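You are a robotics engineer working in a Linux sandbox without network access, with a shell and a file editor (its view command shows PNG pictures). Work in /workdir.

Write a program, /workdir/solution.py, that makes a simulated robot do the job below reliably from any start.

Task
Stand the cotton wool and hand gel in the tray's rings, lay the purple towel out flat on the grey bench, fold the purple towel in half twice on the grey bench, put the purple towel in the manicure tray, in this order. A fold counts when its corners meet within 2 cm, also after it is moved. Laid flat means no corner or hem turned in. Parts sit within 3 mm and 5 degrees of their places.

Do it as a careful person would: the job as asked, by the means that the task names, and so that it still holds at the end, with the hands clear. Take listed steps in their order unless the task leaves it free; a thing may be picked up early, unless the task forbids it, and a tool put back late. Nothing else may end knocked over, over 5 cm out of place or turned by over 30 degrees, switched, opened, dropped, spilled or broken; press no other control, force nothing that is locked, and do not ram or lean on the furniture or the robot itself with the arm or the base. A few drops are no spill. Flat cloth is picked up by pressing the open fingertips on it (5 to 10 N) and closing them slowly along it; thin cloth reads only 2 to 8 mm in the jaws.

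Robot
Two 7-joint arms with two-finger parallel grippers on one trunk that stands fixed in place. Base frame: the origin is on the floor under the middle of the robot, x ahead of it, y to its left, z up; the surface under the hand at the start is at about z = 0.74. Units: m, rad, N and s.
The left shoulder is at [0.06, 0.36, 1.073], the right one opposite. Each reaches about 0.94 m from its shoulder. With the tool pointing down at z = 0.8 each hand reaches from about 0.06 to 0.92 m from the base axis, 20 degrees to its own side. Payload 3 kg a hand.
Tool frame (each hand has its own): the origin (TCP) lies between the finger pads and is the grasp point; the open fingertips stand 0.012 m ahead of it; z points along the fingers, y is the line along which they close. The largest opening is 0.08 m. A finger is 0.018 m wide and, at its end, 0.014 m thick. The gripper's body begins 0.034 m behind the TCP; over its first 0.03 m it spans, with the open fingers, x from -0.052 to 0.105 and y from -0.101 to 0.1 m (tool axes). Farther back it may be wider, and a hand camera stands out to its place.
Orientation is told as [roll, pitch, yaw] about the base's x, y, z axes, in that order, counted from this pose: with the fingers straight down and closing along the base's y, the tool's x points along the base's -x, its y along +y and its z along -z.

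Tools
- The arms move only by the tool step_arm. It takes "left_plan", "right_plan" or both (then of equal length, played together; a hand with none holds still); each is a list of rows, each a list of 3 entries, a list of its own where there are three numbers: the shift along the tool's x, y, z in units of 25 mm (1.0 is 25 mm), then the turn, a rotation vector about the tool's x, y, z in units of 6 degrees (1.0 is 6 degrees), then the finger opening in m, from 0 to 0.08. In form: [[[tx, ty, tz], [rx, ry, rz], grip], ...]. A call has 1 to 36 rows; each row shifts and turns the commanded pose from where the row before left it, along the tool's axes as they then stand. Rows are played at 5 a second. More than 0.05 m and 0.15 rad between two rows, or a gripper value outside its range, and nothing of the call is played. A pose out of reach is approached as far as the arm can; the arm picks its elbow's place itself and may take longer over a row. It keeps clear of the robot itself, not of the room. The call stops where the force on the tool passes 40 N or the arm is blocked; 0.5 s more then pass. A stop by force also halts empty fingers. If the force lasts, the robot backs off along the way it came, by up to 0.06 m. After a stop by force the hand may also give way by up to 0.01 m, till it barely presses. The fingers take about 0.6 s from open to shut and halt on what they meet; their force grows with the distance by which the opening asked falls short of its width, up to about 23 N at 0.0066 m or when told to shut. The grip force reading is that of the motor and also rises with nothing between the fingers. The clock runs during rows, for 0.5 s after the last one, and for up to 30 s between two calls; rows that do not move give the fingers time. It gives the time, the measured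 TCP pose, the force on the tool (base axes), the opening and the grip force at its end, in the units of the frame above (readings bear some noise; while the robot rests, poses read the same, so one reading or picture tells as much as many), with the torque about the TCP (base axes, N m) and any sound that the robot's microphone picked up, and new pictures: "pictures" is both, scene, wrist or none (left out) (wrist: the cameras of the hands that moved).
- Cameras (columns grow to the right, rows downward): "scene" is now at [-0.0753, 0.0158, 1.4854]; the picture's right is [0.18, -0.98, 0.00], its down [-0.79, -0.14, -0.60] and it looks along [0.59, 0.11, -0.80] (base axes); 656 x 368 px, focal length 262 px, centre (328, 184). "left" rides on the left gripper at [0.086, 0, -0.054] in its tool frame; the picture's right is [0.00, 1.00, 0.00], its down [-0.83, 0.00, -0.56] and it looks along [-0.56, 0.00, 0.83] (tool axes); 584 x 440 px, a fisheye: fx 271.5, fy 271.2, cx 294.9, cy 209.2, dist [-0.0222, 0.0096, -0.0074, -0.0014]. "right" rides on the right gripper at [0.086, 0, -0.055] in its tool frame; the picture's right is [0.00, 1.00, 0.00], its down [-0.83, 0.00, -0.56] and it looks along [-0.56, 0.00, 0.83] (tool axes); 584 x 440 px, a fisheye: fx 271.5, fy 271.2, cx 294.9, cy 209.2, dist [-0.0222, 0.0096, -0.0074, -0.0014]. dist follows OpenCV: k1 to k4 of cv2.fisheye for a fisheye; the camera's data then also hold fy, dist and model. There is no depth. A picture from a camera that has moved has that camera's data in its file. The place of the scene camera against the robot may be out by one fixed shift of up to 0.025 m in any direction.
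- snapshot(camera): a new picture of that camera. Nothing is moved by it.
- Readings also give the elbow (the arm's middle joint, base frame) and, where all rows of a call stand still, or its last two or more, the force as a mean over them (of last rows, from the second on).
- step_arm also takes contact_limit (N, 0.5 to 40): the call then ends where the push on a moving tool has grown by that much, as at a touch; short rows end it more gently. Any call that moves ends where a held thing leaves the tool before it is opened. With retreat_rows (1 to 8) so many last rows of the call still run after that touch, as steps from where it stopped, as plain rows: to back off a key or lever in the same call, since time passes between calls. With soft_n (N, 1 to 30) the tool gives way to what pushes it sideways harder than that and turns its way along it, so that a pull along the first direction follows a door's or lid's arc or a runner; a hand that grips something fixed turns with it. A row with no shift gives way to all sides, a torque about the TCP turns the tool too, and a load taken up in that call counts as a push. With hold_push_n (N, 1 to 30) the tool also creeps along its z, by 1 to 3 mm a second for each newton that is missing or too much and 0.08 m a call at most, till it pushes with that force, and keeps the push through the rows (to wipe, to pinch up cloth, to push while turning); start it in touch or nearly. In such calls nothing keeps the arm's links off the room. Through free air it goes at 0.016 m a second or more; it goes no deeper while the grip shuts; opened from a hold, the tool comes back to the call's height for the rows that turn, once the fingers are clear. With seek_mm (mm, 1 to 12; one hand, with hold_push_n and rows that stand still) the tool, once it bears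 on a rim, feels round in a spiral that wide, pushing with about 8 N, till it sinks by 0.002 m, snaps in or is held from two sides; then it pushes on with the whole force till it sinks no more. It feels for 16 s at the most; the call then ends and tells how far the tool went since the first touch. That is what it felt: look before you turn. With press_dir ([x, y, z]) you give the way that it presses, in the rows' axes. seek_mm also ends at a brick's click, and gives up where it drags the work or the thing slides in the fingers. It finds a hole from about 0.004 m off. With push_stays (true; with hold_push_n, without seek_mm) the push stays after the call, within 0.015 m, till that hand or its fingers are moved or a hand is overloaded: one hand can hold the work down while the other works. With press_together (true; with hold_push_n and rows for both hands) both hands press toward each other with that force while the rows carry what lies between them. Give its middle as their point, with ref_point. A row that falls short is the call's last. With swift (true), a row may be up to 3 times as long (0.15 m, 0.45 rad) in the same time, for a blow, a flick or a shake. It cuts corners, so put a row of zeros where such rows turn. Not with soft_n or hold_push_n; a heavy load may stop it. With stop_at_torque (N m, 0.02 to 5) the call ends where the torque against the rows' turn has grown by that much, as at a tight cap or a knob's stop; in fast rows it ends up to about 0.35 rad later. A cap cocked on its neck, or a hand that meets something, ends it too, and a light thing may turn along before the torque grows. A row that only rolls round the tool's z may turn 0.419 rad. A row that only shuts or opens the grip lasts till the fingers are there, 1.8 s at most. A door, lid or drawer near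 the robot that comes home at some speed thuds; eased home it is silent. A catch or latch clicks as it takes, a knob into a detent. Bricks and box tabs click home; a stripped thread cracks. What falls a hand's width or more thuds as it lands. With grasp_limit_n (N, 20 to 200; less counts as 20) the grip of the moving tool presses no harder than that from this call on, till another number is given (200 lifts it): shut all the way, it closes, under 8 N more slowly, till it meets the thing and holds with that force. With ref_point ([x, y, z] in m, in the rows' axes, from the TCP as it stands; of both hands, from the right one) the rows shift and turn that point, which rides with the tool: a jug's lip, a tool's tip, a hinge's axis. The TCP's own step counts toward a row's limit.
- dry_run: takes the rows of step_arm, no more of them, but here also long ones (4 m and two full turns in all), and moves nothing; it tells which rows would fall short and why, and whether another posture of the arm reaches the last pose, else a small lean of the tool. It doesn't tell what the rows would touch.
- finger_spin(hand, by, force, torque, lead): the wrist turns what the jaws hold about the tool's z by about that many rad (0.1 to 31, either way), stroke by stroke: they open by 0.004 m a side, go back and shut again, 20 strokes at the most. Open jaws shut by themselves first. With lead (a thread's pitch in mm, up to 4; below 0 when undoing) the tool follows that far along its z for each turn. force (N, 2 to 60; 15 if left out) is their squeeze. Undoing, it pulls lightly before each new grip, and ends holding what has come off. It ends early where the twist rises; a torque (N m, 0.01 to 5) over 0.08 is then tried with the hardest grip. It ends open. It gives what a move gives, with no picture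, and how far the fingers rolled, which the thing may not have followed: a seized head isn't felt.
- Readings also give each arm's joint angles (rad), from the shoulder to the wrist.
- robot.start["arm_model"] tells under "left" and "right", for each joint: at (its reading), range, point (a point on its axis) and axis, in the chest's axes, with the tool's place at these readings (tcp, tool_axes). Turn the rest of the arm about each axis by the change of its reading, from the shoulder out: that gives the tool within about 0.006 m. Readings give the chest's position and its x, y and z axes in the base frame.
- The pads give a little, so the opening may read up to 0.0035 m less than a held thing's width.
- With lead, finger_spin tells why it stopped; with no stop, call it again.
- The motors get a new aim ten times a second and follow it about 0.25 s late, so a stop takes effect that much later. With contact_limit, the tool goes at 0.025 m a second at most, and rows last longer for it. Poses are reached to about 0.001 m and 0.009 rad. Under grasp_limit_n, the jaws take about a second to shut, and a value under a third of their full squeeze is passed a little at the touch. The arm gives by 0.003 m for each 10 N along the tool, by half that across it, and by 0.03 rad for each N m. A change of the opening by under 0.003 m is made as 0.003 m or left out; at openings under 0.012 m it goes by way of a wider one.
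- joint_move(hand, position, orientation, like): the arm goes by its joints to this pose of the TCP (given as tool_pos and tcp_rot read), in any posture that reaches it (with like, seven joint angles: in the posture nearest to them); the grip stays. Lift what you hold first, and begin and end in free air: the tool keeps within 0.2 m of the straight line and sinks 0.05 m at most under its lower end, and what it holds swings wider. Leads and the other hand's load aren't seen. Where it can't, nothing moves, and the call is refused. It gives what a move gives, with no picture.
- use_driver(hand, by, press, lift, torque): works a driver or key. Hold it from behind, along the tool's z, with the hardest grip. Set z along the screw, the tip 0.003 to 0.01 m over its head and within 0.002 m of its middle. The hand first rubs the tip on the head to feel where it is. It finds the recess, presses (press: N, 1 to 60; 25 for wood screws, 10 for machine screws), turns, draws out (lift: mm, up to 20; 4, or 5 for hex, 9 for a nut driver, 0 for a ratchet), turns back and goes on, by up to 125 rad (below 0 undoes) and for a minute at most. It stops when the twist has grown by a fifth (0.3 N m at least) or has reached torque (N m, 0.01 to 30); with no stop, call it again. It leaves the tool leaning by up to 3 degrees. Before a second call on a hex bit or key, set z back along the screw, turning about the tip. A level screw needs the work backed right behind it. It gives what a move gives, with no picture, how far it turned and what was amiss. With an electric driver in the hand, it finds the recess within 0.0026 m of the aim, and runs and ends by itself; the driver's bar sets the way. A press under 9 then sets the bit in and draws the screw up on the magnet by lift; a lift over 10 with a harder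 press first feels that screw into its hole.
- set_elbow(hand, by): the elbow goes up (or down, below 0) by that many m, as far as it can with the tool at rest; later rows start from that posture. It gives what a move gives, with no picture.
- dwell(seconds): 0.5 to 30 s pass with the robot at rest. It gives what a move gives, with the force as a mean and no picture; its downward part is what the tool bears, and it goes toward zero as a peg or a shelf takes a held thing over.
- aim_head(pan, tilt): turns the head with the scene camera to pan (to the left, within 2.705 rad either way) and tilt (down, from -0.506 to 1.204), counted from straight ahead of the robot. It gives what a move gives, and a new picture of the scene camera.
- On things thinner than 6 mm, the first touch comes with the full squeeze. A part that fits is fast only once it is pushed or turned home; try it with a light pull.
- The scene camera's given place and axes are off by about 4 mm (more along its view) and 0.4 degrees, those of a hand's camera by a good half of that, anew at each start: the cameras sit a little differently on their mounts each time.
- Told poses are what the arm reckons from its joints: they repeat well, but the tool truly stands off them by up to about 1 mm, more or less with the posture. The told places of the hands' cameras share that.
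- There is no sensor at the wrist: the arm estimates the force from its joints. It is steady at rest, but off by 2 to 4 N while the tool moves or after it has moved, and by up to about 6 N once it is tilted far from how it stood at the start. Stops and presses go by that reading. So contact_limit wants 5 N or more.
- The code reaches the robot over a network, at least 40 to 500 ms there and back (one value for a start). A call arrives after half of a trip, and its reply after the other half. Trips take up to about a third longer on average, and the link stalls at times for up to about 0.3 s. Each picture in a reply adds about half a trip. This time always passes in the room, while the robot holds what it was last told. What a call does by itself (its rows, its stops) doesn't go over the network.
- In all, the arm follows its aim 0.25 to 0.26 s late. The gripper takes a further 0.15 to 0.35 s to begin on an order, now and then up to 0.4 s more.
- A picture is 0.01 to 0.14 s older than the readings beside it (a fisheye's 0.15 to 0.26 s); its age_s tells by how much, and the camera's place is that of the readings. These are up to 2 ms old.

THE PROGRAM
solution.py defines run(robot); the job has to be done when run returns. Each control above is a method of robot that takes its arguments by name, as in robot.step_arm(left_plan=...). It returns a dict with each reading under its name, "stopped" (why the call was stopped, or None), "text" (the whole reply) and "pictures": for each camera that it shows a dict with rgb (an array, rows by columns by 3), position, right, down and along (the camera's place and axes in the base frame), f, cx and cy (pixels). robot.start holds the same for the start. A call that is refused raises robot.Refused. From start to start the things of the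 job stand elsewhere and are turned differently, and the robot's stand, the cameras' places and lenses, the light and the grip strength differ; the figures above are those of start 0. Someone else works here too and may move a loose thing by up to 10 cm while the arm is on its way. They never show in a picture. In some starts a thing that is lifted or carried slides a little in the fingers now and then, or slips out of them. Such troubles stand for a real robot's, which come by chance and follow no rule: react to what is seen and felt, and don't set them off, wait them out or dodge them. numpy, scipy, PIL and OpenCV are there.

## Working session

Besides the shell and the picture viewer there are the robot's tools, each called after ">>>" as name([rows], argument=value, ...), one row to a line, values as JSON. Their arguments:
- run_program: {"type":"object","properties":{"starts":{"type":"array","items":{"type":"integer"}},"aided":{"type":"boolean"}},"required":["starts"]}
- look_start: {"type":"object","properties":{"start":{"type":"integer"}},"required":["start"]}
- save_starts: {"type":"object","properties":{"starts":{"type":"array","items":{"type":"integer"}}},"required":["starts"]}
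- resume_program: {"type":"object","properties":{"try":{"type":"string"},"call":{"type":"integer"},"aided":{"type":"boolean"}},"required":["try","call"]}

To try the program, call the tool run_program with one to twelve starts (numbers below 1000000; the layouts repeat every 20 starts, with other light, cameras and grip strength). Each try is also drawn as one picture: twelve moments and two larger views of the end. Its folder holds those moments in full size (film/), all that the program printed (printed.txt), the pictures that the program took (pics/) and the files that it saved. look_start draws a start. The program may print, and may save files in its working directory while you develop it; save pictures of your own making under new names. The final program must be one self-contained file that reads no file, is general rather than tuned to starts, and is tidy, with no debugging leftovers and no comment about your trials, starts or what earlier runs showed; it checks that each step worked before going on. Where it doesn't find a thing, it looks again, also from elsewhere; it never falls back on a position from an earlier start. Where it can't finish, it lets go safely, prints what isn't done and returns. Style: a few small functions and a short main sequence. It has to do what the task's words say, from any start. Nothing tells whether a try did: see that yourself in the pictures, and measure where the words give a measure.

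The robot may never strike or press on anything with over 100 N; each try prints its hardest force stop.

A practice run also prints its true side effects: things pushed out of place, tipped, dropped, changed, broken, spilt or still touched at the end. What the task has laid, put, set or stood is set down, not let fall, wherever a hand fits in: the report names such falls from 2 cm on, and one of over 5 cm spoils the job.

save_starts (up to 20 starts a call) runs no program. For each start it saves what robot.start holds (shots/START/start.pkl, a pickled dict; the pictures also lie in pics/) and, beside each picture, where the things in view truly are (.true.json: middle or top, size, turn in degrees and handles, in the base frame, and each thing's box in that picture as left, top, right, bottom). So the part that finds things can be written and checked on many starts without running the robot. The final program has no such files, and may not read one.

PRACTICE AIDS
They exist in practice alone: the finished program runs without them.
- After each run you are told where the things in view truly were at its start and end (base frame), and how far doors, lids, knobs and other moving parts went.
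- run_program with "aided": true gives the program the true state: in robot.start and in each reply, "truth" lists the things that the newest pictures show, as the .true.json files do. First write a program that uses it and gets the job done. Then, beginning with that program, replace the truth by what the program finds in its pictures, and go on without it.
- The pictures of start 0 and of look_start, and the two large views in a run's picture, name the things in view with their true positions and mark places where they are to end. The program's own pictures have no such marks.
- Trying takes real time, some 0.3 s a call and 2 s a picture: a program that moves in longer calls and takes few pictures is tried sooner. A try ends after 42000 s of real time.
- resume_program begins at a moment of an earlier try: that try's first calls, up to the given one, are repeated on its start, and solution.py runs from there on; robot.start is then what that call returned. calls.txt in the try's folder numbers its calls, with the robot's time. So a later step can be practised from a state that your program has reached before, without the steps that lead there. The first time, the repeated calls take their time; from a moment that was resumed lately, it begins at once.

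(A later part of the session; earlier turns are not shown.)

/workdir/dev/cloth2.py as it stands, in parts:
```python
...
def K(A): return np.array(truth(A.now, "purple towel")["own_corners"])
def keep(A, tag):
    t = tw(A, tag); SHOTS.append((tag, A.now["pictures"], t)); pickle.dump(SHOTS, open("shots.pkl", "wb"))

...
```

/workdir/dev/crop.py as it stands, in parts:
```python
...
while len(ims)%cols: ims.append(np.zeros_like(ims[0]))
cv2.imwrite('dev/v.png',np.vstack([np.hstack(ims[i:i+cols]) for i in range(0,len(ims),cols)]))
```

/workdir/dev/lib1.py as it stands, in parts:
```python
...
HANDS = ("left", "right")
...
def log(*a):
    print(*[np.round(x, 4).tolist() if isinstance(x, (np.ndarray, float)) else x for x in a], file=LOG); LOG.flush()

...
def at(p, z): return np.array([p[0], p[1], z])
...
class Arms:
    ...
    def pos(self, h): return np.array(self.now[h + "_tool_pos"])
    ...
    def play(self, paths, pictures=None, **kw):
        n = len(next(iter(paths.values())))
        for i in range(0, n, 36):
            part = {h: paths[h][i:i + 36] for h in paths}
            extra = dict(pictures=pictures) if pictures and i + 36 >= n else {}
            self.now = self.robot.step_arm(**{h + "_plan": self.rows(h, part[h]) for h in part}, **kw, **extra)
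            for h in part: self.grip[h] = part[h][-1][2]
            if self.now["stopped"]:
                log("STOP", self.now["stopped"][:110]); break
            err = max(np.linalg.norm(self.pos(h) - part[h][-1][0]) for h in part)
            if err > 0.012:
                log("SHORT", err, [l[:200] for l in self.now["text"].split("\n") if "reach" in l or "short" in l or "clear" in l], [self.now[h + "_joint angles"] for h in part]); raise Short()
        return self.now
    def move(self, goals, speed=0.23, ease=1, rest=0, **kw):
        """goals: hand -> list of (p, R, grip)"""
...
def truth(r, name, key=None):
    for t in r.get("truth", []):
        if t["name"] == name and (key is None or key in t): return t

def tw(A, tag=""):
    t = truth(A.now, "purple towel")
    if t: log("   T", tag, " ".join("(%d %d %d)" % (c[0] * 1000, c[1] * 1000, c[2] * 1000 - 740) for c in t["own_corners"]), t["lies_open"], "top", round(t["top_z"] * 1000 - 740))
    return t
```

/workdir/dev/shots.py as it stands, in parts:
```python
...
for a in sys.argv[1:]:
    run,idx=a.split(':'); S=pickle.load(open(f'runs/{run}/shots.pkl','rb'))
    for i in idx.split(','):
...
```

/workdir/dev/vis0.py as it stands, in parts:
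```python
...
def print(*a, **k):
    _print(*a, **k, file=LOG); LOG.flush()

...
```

>>> run_program(starts=[102,109,114], aided=true)

```text
start 102: the program ran to its end; ended at 86 s after 25 calls; force stops 0; side effects: none; picture: runs/011_start102/film.png
truly, at the start (base frame, m): manicure tray middle [0.559, 0.149, 0.75], turned -6.0 degrees; cotton wool jar middle [0.524, 0.377, 0.774], turned -89.0 degrees; hand gel bottle middle [0.403, 0.398, 0.784], turned -96.0 degrees; purple towel middle [0.475, -0.217, 0.762], its own corners [[0.537, -0.193, 0.743], [0.488, -0.112, 0.743], [0.378, -0.127, 0.752], [0.401, -0.388, 0.753]], 33% lying open; grey bench top [0.647, -0.41, 0.74], turned 90.0 degrees; manicure tray top [0.602, 0.144, 0.744], turned 174.0 degrees; black powder jar middle [0.546, -0.49, 0.761], turned -90.0 degrees; yellow powder jar middle [0.611, -0.49, 0.761], turned -90.0 degrees; green lacquer bottle middle [0.676, -0.49, 0.774], turned -90.0 degrees; purple powder jar middle [0.546, -0.555, 0.761], turned -90.0 degrees; beige powder jar middle [0.611, -0.555, 0.761], turned -90.0 degrees; red lacquer bottle middle [0.741, -0.49, 0.774], turned -90.0 degrees
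truly, at the end (base frame, m): manicure tray middle [0.559, 0.149, 0.75], turned -6.0 degrees; cotton wool jar middle [0.524, 0.377, 0.774], turned -89.0 degrees; hand gel bottle middle [0.403, 0.398, 0.784], turned -96.0 degrees; purple towel middle [0.477, -0.181, 0.756], its own corners [[0.338, -0.23, 0.743], [0.397, -0.201, 0.743], [0.419, -0.134, 0.754], [0.453, -0.232, 0.743]], 29% lying open; grey bench top [0.647, -0.41, 0.74], turned 90.0 degrees; manicure tray top [0.602, 0.144, 0.744], turned 174.0 degrees; black powder jar middle [0.546, -0.49, 0.761], turned -90.0 degrees; yellow powder jar middle [0.611, -0.49, 0.761], turned -90.0 degrees; purple powder jar middle [0.546, -0.555, 0.761], turned -90.0 degrees; green lacquer bottle middle [0.676, -0.49, 0.774], turned -90.0 degrees; beige powder jar middle [0.611, -0.555, 0.761], turned -90.0 degrees; orange lacquer bottle middle [0.676, -0.555, 0.774], turned -90.0 degrees; red lacquer bottle middle [0.741, -0.49, 0.774], turned -90.0 degrees; stepped side middle [0.639, -0.619, 0.801], turned -90.0 degrees; blue lacquer bottle middle [0.741, -0.555, 0.774], turned -90.0 degrees; slotted block middle [0.639, -0.645, 0.748], turned -90.0 degrees

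start 109: the program ran to its end; ended at 89 s after 34 calls; force stops 0; side effects: none; picture: runs/011_start109/film.png
truly, at the start (base frame, m): manicure tray middle [0.438, 0.242, 0.75], turned -93.0 degrees; cotton wool jar middle [0.509, 0.446, 0.774], turned -94.0 degrees; hand gel bottle middle [0.418, 0.471, 0.784], turned -61.0 degrees; purple towel middle [0.476, -0.068, 0.761], its own corners [[0.529, -0.029, 0.743], [0.46, 0.031, 0.743], [0.362, 0.008, 0.746], [0.431, -0.247, 0.751]], 33% lying open; grey bench top [0.647, -0.31, 0.74], turned 90.0 degrees; manicure tray top [0.436, 0.199, 0.744], turned 87.0 degrees; black powder jar middle [0.546, -0.39, 0.761], turned -90.0 degrees; yellow powder jar middle [0.611, -0.39, 0.761], turned -90.0 degrees; green lacquer bottle middle [0.676, -0.39, 0.774], turned -90.0 degrees; red lacquer bottle middle [0.741, -0.39, 0.774], turned -90.0 degrees; purple powder jar middle [0.546, -0.455, 0.761], turned -90.0 degrees; beige powder jar middle [0.611, -0.455, 0.761], turned -90.0 degrees; orange lacquer bottle middle [0.676, -0.455, 0.774], turned -90.0 degrees
truly, at the end (base frame, m): manicure tray middle [0.438, 0.242, 0.75], turned -93.0 degrees; cotton wool jar middle [0.509, 0.446, 0.774], turned -94.0 degrees; hand gel bottle middle [0.418, 0.471, 0.784], turned -61.0 degrees; purple towel middle [0.455, 0.196, 0.758], its own corners [[0.343, 0.125, 0.758], [0.349, 0.147, 0.756], [0.356, 0.138, 0.752], [0.377, 0.14, 0.746]], 26% lying open; grey bench top [0.647, -0.31, 0.74], turned 90.0 degrees; manicure tray top [0.436, 0.199, 0.744], turned 87.0 degrees; black powder jar middle [0.546, -0.39, 0.761], turned -90.0 degrees; purple powder jar middle [0.546, -0.455,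 0.761], turned -90.0 degrees; yellow powder jar middle [0.611, -0.39, 0.761], turned -90.0 degrees; beige powder jar middle [0.611, -0.455, 0.761], turned -90.0 degrees; green lacquer bottle middle [0.676, -0.39, 0.774], turned -90.0 degrees; stepped side middle [0.639, -0.519, 0.801], turned -90.0 degrees; orange lacquer bottle middle [0.676, -0.455, 0.774], turned -90.0 degrees; stepped side middle [0.639, -0.571, 0.801], turned -90.0 degrees; slotted block middle [0.639, -0.545, 0.748], turned -90.0 degrees; red lacquer bottle middle [0.741, -0.39, 0.774], turned -90.0 degrees

start 114: the program ran to its end; ended at 86 s after 34 calls; force stops 0; side effects: none; picture: runs/011_start114/film.png
truly, at the start (base frame, m): manicure tray middle [0.492, 0.364, 0.75], turned -87.0 degrees; cotton wool jar middle [0.52, 0.597, 0.774], turned -116.0 degrees; hand gel bottle middle [0.422, 0.597, 0.784], turned -74.0 degrees; purple towel middle [0.518, 0.023, 0.762], its own corners [[0.58, 0.051, 0.743], [0.525, 0.125, 0.743], [0.426, 0.116, 0.744], [0.433, -0.142, 0.753]], 35% lying open; grey bench top [0.647, -0.21, 0.74], turned 90.0 degrees; manicure tray top [0.494, 0.321, 0.744], turned 93.0 degrees; black powder jar middle [0.546, -0.29, 0.761], turned -90.0 degrees; yellow powder jar middle [0.611, -0.29, 0.761], turned -90.0 degrees; green lacquer bottle middle [0.676, -0.29, 0.774], turned -90.0 degrees; red lacquer bottle middle [0.741, -0.29, 0.774], turned -90.0 degrees; purple powder jar middle [0.546, -0.355, 0.761], turned -90.0 degrees; beige powder jar middle [0.611, -0.355, 0.761], turned -90.0 degrees; orange lacquer bottle middle [0.676, -0.355, 0.774], turned -90.0 degrees
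truly, at the end (base frame, m): manicure tray middle [0.492, 0.364, 0.75], turned -87.0 degrees; cotton wool jar middle [0.52, 0.597, 0.774], turned -116.0 degrees; hand gel bottle middle [0.422, 0.597, 0.784], turned -74.0 degrees; purple towel middle [0.502, 0.315, 0.758], its own corners [[0.451, 0.244, 0.767], [0.437, 0.273, 0.767], [0.358, 0.255, 0.762], [0.477, 0.263, 0.747]], 29% lying open; grey bench top [0.647, -0.21, 0.74], turned 90.0 degrees; manicure tray top [0.494, 0.321, 0.744], turned 93.0 degrees; purple powder jar middle [0.546, -0.355, 0.761], turned -90.0 degrees; black powder jar middle [0.546, -0.29, 0.761], turned -90.0 degrees; beige powder jar middle [0.611, -0.355, 0.761], turned -90.0 degrees; stepped side middle [0.639, -0.419, 0.801], turned -90.0 degrees; yellow powder jar middle [0.611, -0.29, 0.761], turned -90.0 degrees; stepped side middle [0.639, -0.471, 0.801], turned -90.0 degrees; slotted block middle [0.639, -0.445, 0.748], turned -90.0 degrees; orange lacquer bottle middle [0.676, -0.355, 0.774], turned -90.0 degrees; green lacquer bottle middle [0.676, -0.29, 0.774], turned -90.0 degrees; silver glitter pot middle [0.551, -0.565, 0.753], turned -90.0 degrees
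```

```bash
cd /workdir; for r in runs/011*; do echo $r; sed -n '/T laid/,$p' $r/log.txt | cut -c1-330; done
```

```text
runs/011_start102
   T laid (353 -348 5) (362 -72 4) (694 -82 16) (693 -354 10) 0.86 top 25
   T opened (357 -344 5) (372 -68 4) (687 -74 9) (680 -348 10) 0.85 top 23
   T brushed (358 -344 5) (372 -68 4) (743 -79 14) (738 -350 19) 0.9 top 25
== fold1
PARAM w1 0.06
PARAM inset 0.04
PARAM lean1 0.2
pressed t=38 l [0.406, -0.208, 0.756] Fz5 o60.1 J456[1.7, 0.1, 0.6] r [0.701, -0.214, 0.756] Fz4 o60.5 J456[1.7, -0.2, 0.6]
pinched t=48 l [0.405, -0.208, 0.756] Fz6 o5.5 J456[1.7, 0.1, 0.6] r [0.701, -0.214, 0.756] Fz5 o3.9 J456[1.7, -0.2, 0.6]
   T pinched (359 -322 5) (368 -93 4) (792 -93 4) (785 -337 12) 0.86 top 33
hang t=52 l [0.405, -0.272, 0.876] Fz-0 o5.1 J456[1.6, 0.2, 0.7] r [0.7, -0.274, 0.876] Fz-0 o3.9 J456[1.8, -0.3, 0.8]
   T hang (361 -271 3) (366 -261 3) (785 -249 3) (780 -280 3) 0.18 top 139
down t=55 l [0.404, -0.141, 0.773] Fz-0 o5.1 J456[2.1, 0.2, 0.3] r [0.701, -0.139, 0.774] Fz1 o3.9 J456[1.6, -0.3, 0.8]
   T down (364 -263 8) (366 -255 3) (792 -208 3) (791 -258 5) 0.47 top 35
   T opened (363 -263 8) (366 -254 3) (792 -208 3) (791 -258 4) 0.48 top 34
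   T released (363 -263 8) (366 -254 3) (792 -208 3) (791 -258 4) 0.48 top 34
== fold2
PARAM w2 0.07
PARAM across 0.085
PARAM lean2 0
pressed t=67 l [0.574, -0.161, 0.76] Fz4 o69.8 J456[1.3, -0.2, 0.8]
pinched t=71 l [0.573, -0.161, 0.761] Fz2 o9.0 J456[1.3, -0.2, 0.8]
   T pinched (375 -250 8) (378 -242 3) (772 -190 3) (778 -240 4) 0.44 top 35
hang t=76 l [0.337, -0.175, 0.951] Fz-2 o9.0 J456[2.0, -0.1, 0.9]
   T hang (341 -239 3) (384 -203 3) (382 -159 3) (403 -215 3) 0.13 top 222
down t=80 l [0.54, -0.174, 0.787] Fz0 o9.0 J456[1.4, -0.2, 0.8]
   T down (338 -230 3) (397 -201 3) (420 -134 15) (453 -232 3) 0.26 top 58
   T opened (338 -230 3) (397 -201 3) (419 -134 14) (453 -232 3) 0.28 top 51
   T released (338 -230 3) (397 -201 3) (419 -134 14) (453 -232 3) 0.29 top 46
== transfer
SHORT 0.0564 ['left hand out of reach, approached as far as the arm can: row 2 (row 2: the arm would meet the other arm; short by 0.019 m and 0.052 rad)'] [[0.803, 0.777, 0.192, 1.318, -0.243, 1.192, -0.515]]
wall 698.2702
runs/011_start109
   T laid (352 -253 5) (351 22 4) (695 13 35) (693 -254 12) 0.86 top 35
   T opened (363 -257 5) (361 19 4) (683 16 25) (682 -253 13) 0.85 top 25
   T brushed (364 -257 5) (361 19 4) (795 18 3) (799 -246 11) 1.0 top 13
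== fold1
PARAM w1 0.04
PARAM inset 0.07
PARAM lean1 0
pressed t=30 l [0.433, -0.118, 0.756] Fz4 o39.6 J456[2.0, -0.0, 0.5] r [0.727, -0.116, 0.756] Fz4 o40.4 J456[1.5, -0.3, 0.8]
pinched t=33 l [0.432, -0.118, 0.756] Fz6 o4.2 J456[2.0, -0.0, 0.5] r [0.728, -0.115, 0.756] Fz4 o4.3 J456[1.5, -0.3, 0.8]
   T pinched (365 -245 5) (364 3 4) (792 6 3) (795 -234 11) 0.89 top 27
hang t=36 l [0.432, -0.184, 0.887] Fz-1 o4.2 J456[1.8, 0.0, 0.8] r [0.727, -0.185, 0.886] Fz-2 o4.3 J456[1.6, -0.3, 0.9]
   T hang (370 -202 6) (371 -168 8) (791 -166 12) (782 -210 9) 0.11 top 149
down t=39 l [0.433, -0.04, 0.774] Fz0 o4.2 J456[2.2, 0.0, 0.4] r [0.727, -0.04, 0.774] Fz-3 o4.3 J456[1.3, -0.3, 0.9]
   T down (364 -164 8) (360 -138 3) (796 -139 6) (793 -158 8) 0.48 top 37
   T opened (363 -164 8) (360 -138 3) (796 -139 6) (793 -158 8) 0.5 top 34
   T released (363 -164 8) (360 -138 3) (796 -139 6) (793 -158 8) 0.5 top 34
== fold2
PARAM w2 0.07
PARAM across 0.06
PARAM lean2 0
pressed t=50 l [0.578, -0.09, 0.761] Fz2 o69.9 J456[1.6, -0.2, 0.7]
pinched t=56 l [0.578, -0.09, 0.76] Fz4 o10.8 J456[1.6, -0.2, 0.7]
   T pinched (391 -166 7) (388 -140 3) (771 -139 7) (767 -158 9) 0.43 top 44
hang t=60 l [0.337, -0.074, 0.95] Fz-0 o10.7 J456[2.3, -0.0, 0.7]
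   T hang (315 -159 17) (323 -129 6) (342 -137 7) (355 -151 14) 0.07 top 227
down t=64 l [0.539, -0.075, 0.786] Fz0 o10.7 J456[1.8, -0.2, 0.6]
   T down (354 -155 3) (360 -128 4) (368 -137 3) (384 -153 5) 0.24 top 63
   T opened (354 -155 3) (360 -128 4) (368 -137 3) (384 -153 5) 0.27 top 45
   T released (354 -155 3) (360 -128 4) (368 -137 3) (384 -153 5) 0.27 top 45
== transfer
   T survey (354 -155 3) (360 -128 4) (368 -137 3) (384 -153 5) 0.27 top 45
crease [0.5733, -0.0777] [0.345, -0.1517] [0.576, -0.0037]
PARAM depth3 0.05
PARAM tilt3 0.22
pressed t=71 l [0.554, -0.078, 0.764] Fz0 o62.5 J456[1.6, -0.1, 0.9]
pinched t=74 l [0.53, -0.078, 0.762] Fz7 o12.6 J456[1.7, -0.1, 0.8]
   T pinched (355 -154 4) (360 -128 4) (368 -137 3) (384 -153 5) 0.24 top 47
hang t=81 l [0.313, 0.205, 0.981] Fz-1 o12.1 J456[2.9, 0.1, 1.0]
   T hang (289 128 60) (295 153 55) (323 147 53) (337 132 46) 0.07 top 261
down t=84 l [0.519, 0.195, 0.79] Fz1 o12.1 J456[2.4, 0.0, 0.5]
   T down (343 125 18) (349 148 16) (356 138 13) (377 140 6) 0.23 top 71
   T opened (343 125 18) (349 148 15) (356 138 13) (377 140 6) 0.25 top 47
   T released (343 125 18) (349 147 16) (356 138 12) (377 140 6) 0.26 top 47
   T survey (343 125 18) (349 147 16) (356 138 12) (377 140 6) 0.26 top 47
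wall 776.3443
runs/011_start114
   T laid (361 -166 5) (352 110 4) (695 112 17) (695 -154 13) 0.87 top 26
   T opened (361 -166 5) (352 110 4) (688 114 11) (696 -159 9) 0.88 top 18
   T brushed (398 -189 5) (377 86 4) (776 111 31) (746 -162 9) 0.93 top 31
== fold1
PARAM w1 0.04
PARAM inset 0.04
PARAM lean1 0.2
pressed t=31 l [0.427, -0.049, 0.756] Fz3 o40.3 J456[2.2, 0.1, 0.4] r [0.722, -0.028, 0.757] Fz6 o40.0 J456[1.3, -0.5, 0.9]
pinched t=34 l [0.428, -0.05, 0.756] Fz6 o3.9 J456[2.2, 0.1, 0.4] r [0.722, -0.028, 0.756] Fz8 o4.2 J456[1.3, -0.5, 0.9]
   T pinched (395 -173 5) (379 67 4) (805 104 3) (733 -142 9) 0.85 top 24
hang t=37 l [0.427, -0.084, 0.886] Fz-1 o3.9 J456[2.2, 0.3, 0.5] r [0.72, -0.086, 0.886] Fz-2 o3.9 J456[1.4, -0.5, 1.1]
   T hang (385 -101 13) (387 -80 12) (747 -42 8) (709 -123 39) 0.12 top 149
down t=40 l [0.428, 0.06, 0.774] Fz-1 o3.9 J456[2.5, 0.5, 0.1] r [0.721, 0.052, 0.78] Fz1 o3.9 J456[0.5, -0.5, 1.4]
   T down (385 -64 10) (384 -46 3) (735 -30 3) (718 -56 14) 0.44 top 44
   T opened (385 -63 10) (383 -45 3) (735 -30 3) (717 -56 15) 0.46 top 39
   T released (385 -63 10) (383 -45 3) (735 -30 3) (717 -56 15) 0.46 top 39
== fold2
PARAM w2 0.05
PARAM across 0.085
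PARAM lean2 0.2
pressed t=50 l [0.552, 0.036, 0.76] Fz4 o50.2 J456[2.0, -0.1, 0.5]
pinched t=54 l [0.553, 0.036, 0.761] Fz2 o8.3 J456[2.0, -0.1, 0.5]
   T pinched (397 -53 9) (395 -37 3) (726 -28 3) (704 -51 15) 0.42 top 39
hang t=58 l [0.325, 0.025, 0.961] Fz-0 o8.1 J456[2.5, 0.2, 0.9]
   T hang (305 -48 51) (327 -25 34) (362 -37 3) (429 -55 8) 0.15 top 226
down t=62 l [0.54, 0.025, 0.786] Fz-0 o8.1 J456[1.9, 0.0, 0.8]
   T down (388 -48 37) (377 -18 33) (401 -32 3) (466 -58 3) 0.2 top 69
   T opened (389 -49 37) (377 -19 33) (401 -32 3) (465 -59 3) 0.22 top 69
   T released (389 -49 37) (377 -19 33) (401 -32 3) (465 -59 3) 0.22 top 69
== transfer
   T survey (389 -49 37) (377 -19 33) (401 -32 3) (465 -59 3) 0.22 top 69
crease [0.565, 0.0063] [0.374, -0.0801] [0.567, 0.0927]
PARAM depth3 0.035
PARAM tilt3 0.15
pressed t=69 l [0.554, 0.006, 0.762] Fz4 o47.3 J456[1.9, -0.0, 0.7]
pinched t=71 l [0.538, 0.004, 0.763] Fz15 o8.6 J456[1.9, -0.0, 0.7]
   T pinched (401 -54 36) (388 -25 33) (408 -35 3) (473 -60 3) 0.19 top 70
hang t=78 l [0.371, 0.314, 0.98] Fz0 o8.6 J456[2.9, -0.0, 0.9]
   T hang (332 236 104) (368 262 79) (340 244 8) (447 259 12) 0.1 top 252
down t=81 l [0.578, 0.326, 0.79] Fz0 o8.6 J456[2.2, 0.2, 0.5]
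   T down (449 246 27) (438 273 27) (358 255 23) (478 263 7) 0.26 top 62
   T opened (451 244 27) (437 273 27) (358 255 22) (477 263 7) 0.29 top 47
   T released (451 244 27) (437 273 27) (358 255 22) (477 263 7) 0.29 top 47
   T survey (451 244 27) (437 273 27) (358 255 22) (477 263 7) 0.29 top 47
wall 723.8281
```

```bash
cd /workdir; cat > dev/sh.py <<'E'
# usage: sh.py cols scale run:idx:cam ...
import sys,pickle,cv2,numpy as np
cols,sc=int(sys.argv[1]),float(sys.argv[2]); ims=[]; C={}
for a in sys.argv[3:]:
    run,idx,cams=a.split(':')
    if run not in C: C[run]=pickle.load(open(f'runs/{run}/shots.pkl','rb'))
    S=C[run]
    if idx=='?': print([(i,s[0],''.join(k[0] for k in s[1])) for i,s in enumerate(S)]); continue
    for i in idx.split(','):
        for c in cams:
            tag,P,t=S[int(i)]; name={'l':'left','r':'right','s':'scene'}[c]
            if name not in P: continue
            im=P[name]['rgb'][:,:,::-1].astype(np.float32)
            im=im[20:380,52:532] if c!='s' else cv2.resize(im[110:290,220:460],(480,360),interpolation=cv2.INTER_CUBIC)
            im=np.clip(255*(im/np.percentile(im,99.5))**0.8,0,255).astype(np.uint8)
            im=cv2.resize(im,None,fx=sc,fy=sc,interpolation=cv2.INTER_AREA); cv2.putText(im,f'{run[9:]} {i} {tag} {c}',(3,14),0,0.45,(0,255,255),1); ims.append(im)
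if ims:
    while len(ims)%cols: ims.append(np.zeros_like(ims[0]))
    cv2.imwrite('dev/v.png',np.vstack([np.hstack(ims[i:i+cols]) for i in range(0,len(ims),cols)]))
E
python3 dev/sh.py 3 0.8 011_start109:?:l;  python3 dev/sh.py 3 0.8 011_start109:2,3,4,5,7:l 011_start109:7:r 011_start109:8,10,13:l
```

```text
[(0, 'survey', 'rl'), (1, 'pinched', 'rl'), (2, 'brushed', 'rl'), (3, 'pinched', 'rl'), (4, 'hang', 'srl'), (5, 'down', 'srl'), (6, 'opened', 'rl'), (7, 'released', 'rl'), (8, 'pinched', 'l'), (9, 'hang', 'sl'), (10, 'down', 'sl'), (11, 'opened', 'l'), (12, 'released', 'l'), (13, 'survey', 'l'), (14, 'pinched', 'l'), (15, 'hang', 'sl'), (16, 'down', 'sl'), (17, 'opened', 'l'), (18, 'released', 'l'), (19, 'survey', 'l')]
```

View /workdir/dev/v.png

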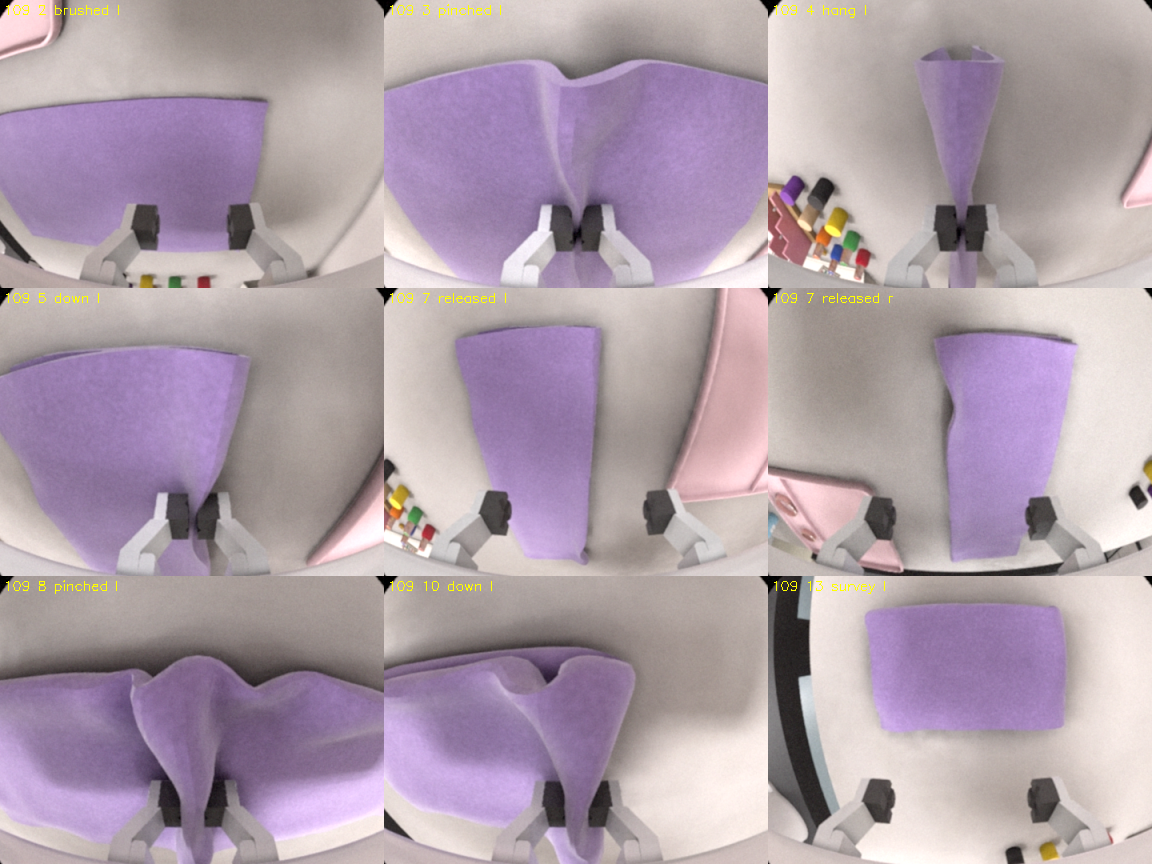

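```bash
cd /workdir; python3 dev/sh.py 4 0.62 011_start102:1,2:lr 011_start114:1,2:lr 011_start109:1,2:lr; grep -h -m3 -e ^pinched -e "T hang" -e "T pinched" runs/011*/log.txt
```

```text
pinched t=11 l [0.398, -0.148, 0.756] Fz4 o3.9 J456[1.9, -0.3, 0.5] r [0.419, -0.364, 0.756] Fz6 o4.3 J456[2.8, 0.1, 0.0]
   T pinched (541 -197 3) (497 -114 3) (400 -138 8) (427 -381 2) 0.3 top 74
pinched t=48 l [0.405, -0.208, 0.756] Fz6 o5.5 J456[1.7, 0.1, 0.6] r [0.701, -0.214, 0.756] Fz5 o3.9 J456[1.7, -0.2, 0.6]
pinched t=9 l [0.388, -0.015, 0.756] Fz6 o5.2 J456[2.3, -0.3, 0.3] r [0.444, -0.218, 0.756] Fz4 o4.6 J456[2.6, -0.3, 0.1]
   T pinched (531 -30 3) (464 32 3) (390 -7 26) (453 -232 5) 0.3 top 63
pinched t=33 l [0.432, -0.118, 0.756] Fz6 o4.2 J456[2.0, -0.0, 0.5] r [0.728, -0.115, 0.756] Fz4 o4.3 J456[1.5, -0.3, 0.8]
pinched t=9 l [0.442, 0.089, 0.756] Fz4 o3.9 J456[2.5, -0.2, 0.2] r [0.449, -0.119, 0.756] Fz9 o3.4 J456[2.5, -0.4, 0.2]
   T pinched (580 50 3) (526 125 3) (447 98 9) (455 -136 3) 0.31 top 72
pinched t=34 l [0.428, -0.05, 0.756] Fz6 o3.9 J456[2.2, 0.1, 0.4] r [0.722, -0.028, 0.756] Fz8 o4.2 J456[1.3, -0.5, 0.9]
```

View /workdir/dev/v.png

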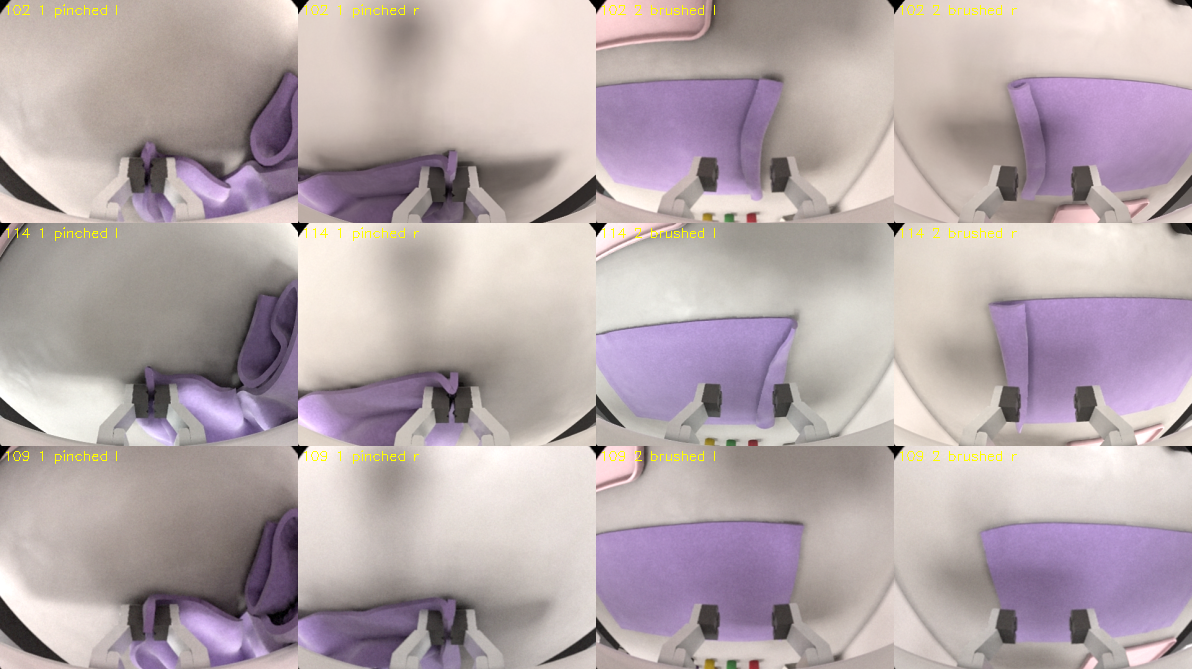

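```bash
cd /workdir; cat runs/011_start109/calls.txt | tr '\n' ';' | sed 's/step_arm//g'; cat > dev/e9.py <<'E'
def run(robot):
    A = Arms(robot)
    A.move({h: (None, None, 0.0) for h in HANDS}, pictures="wrist"); tw(A)
    for hands, s, z, d in [(HANDS, 0.06, 0.7605, 0.02), (HANDS, 0.06, 0.7625, -0.02), (HANDS, 0.025, 0.766, 0.02), (HANDS, 0.025, 0.763, -0.02), (HANDS, 0.06, 0.758, 0.02), (("left",), 0.06, 0.761, -0.02), (("right",), 0.10, 0.761, 0.02)]:
        k0 = K(A); mid = {"left": (k0[0] + k0[1]) / 2, "right": (k0[2] + k0[3]) / 2}
        P = {h: mid[h][:2] + [0.06 if h == "left" else -0.06, 0.135 - s] for h in hands}
        A.move({h: [(at(P[h], 0.785),)] for h in hands})
        A.move({h: (at(P[h], z),) for h in hands}, speed=0.05); F = [round(A.now[h + "_wrist_force"][2]) for h in hands]
        A.move({h: (at(P[h] + Y * d, z),) for h in hands}, speed=0.025)
        A.move({h: (at(A.pos(h), 0.785),) for h in hands}, speed=0.1)
        log(len(hands), s, z, d, "F", F, "moved", np.round((K(A) - k0) * 1000)[:, :2].astype(int).tolist(), "top", truth(A.now, "purple towel")["top_z"])
    A.move({h: (at(A.pos(h), 0.87),) for h in HANDS}, pictures="wrist"); keep(A, "end")
E
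cat dev/lib1.py dev/vis1.py dev/cloth2.py dev/e9.py > solution.py
```

```text
1 3.2 s ;2 5.8 s ;3 6.8 s ;4 8.8 s ;5 14.6 s ;6 19.9 s ;7 21.1 s ;8 23.9 s ;9 27.5 s ;10 28.7 s ;11 29.9 s ;12 33.3 s ;13 36.4 s ;14 39.0 s ;15 41.3 s ;16 43.0 s ;17 47.4 s ;18 48.8 s ;19 50.0 s ;20 55.7 s ;21 60.4 s ;22 63.5 s ;23 65.5 s ;24 67.2 s ;25 68.5 s ;26 70.3 s ;27 71.4 s ;28 74.1 s ;29 77.0 s ;30 80.8 s ;31 84.3 s ;32 85.8 s ;33 87.5 s ;34 89.0 s ;
```

>>> resume_program(try="runs/011_start109", call=16, aided=true)

```text
start 109: the program ran to its end; ended at 86 s after 30 calls; force stops 0; side effects: none; picture: runs/012_start109/film.png
truly, at the start (base frame, m): manicure tray middle [0.438, 0.242, 0.75], turned -93.0 degrees; cotton wool jar middle [0.509, 0.446, 0.774], turned -94.0 degrees; hand gel bottle middle [0.418, 0.471, 0.784], turned -61.0 degrees; purple towel middle [0.476, -0.068, 0.761], its own corners [[0.529, -0.029, 0.743], [0.46, 0.031, 0.743], [0.362, 0.008, 0.746], [0.431, -0.247, 0.751]], 33% lying open; grey bench top [0.647, -0.31, 0.74], turned 90.0 degrees; manicure tray top [0.436, 0.199, 0.744], turned 87.0 degrees; black powder jar middle [0.546, -0.39, 0.761], turned -90.0 degrees; yellow powder jar middle [0.611, -0.39, 0.761], turned -90.0 degrees; green lacquer bottle middle [0.676, -0.39, 0.774], turned -90.0 degrees; red lacquer bottle middle [0.741, -0.39, 0.774], turned -90.0 degrees; purple powder jar middle [0.546, -0.455, 0.761], turned -90.0 degrees; beige powder jar middle [0.611, -0.455, 0.761], turned -90.0 degrees; orange lacquer bottle middle [0.676, -0.455, 0.774], turned -90.0 degrees
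truly, at the end (base frame, m): manicure tray middle [0.438, 0.242, 0.75], turned -93.0 degrees; cotton wool jar middle [0.509, 0.446, 0.774], turned -94.0 degrees; hand gel bottle middle [0.418, 0.471, 0.784], turned -61.0 degrees; purple towel middle [0.577, -0.067, 0.747], its own corners [[0.364, -0.149, 0.752], [0.363, -0.132, 0.743], [0.795, -0.109, 0.747], [0.793, -0.125, 0.749]], 51% lying open; grey bench top [0.647, -0.31, 0.74], turned 90.0 degrees; manicure tray top [0.436, 0.199, 0.744], turned 87.0 degrees; red lacquer bottle middle [0.741, -0.39, 0.774], turned -90.0 degrees; green lacquer bottle middle [0.676, -0.39, 0.774], turned -90.0 degrees; yellow powder jar middle [0.611, -0.39, 0.761], turned -90.0 degrees; black powder jar middle [0.546, -0.39, 0.761], turned -90.0 degrees; blue lacquer bottle middle [0.741, -0.455, 0.774], turned -90.0 degrees; orange lacquer bottle middle [0.676, -0.455, 0.774], turned -90.0 degrees; beige powder jar middle [0.611, -0.455, 0.761], turned -90.0 degrees; purple powder jar middle [0.546, -0.455, 0.761], turned -90.0 degrees
```

```bash
cd /workdir; cat runs/012*/log.txt
```

```text
   T  (363 -164 8) (360 -138 3) (796 -139 6) (793 -158 8) 0.5 top 34
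2 0.06 0.7605 0.02 F [1, 1] moved [[0, 20], [0, 20], [1, 19], [0, 19]] top 0.774
2 0.06 0.7625 -0.02 F [2, 0] moved [[1, -11], [1, -11], [-5, -20], [-5, -19]] top 0.774
2 0.025 0.766 0.02 F [2, 2] moved [[-8, 22], [-5, 15], [1, 6], [2, 7]] top 0.76
2 0.025 0.763 -0.02 F [0, 0] moved [[4, -14], [4, -15], [-5, -17], [-6, -16]] top 0.76
2 0.06 0.758 0.02 F [2, 3] moved [[-1, 19], [-1, 18], [3, 21], [3, 21]] top 0.761
1 0.06 0.761 -0.02 F [1] moved [[5, -21], [4, -21], [0, 0], [0, 0]] top 0.761
1 0.1 0.761 0.02 F [1] moved [[0, 0], [0, 0], [4, 21], [6, 21]] top 0.761
   T end (364 -149 12) (363 -132 3) (795 -109 7) (793 -125 9) 0.51 top 21
```

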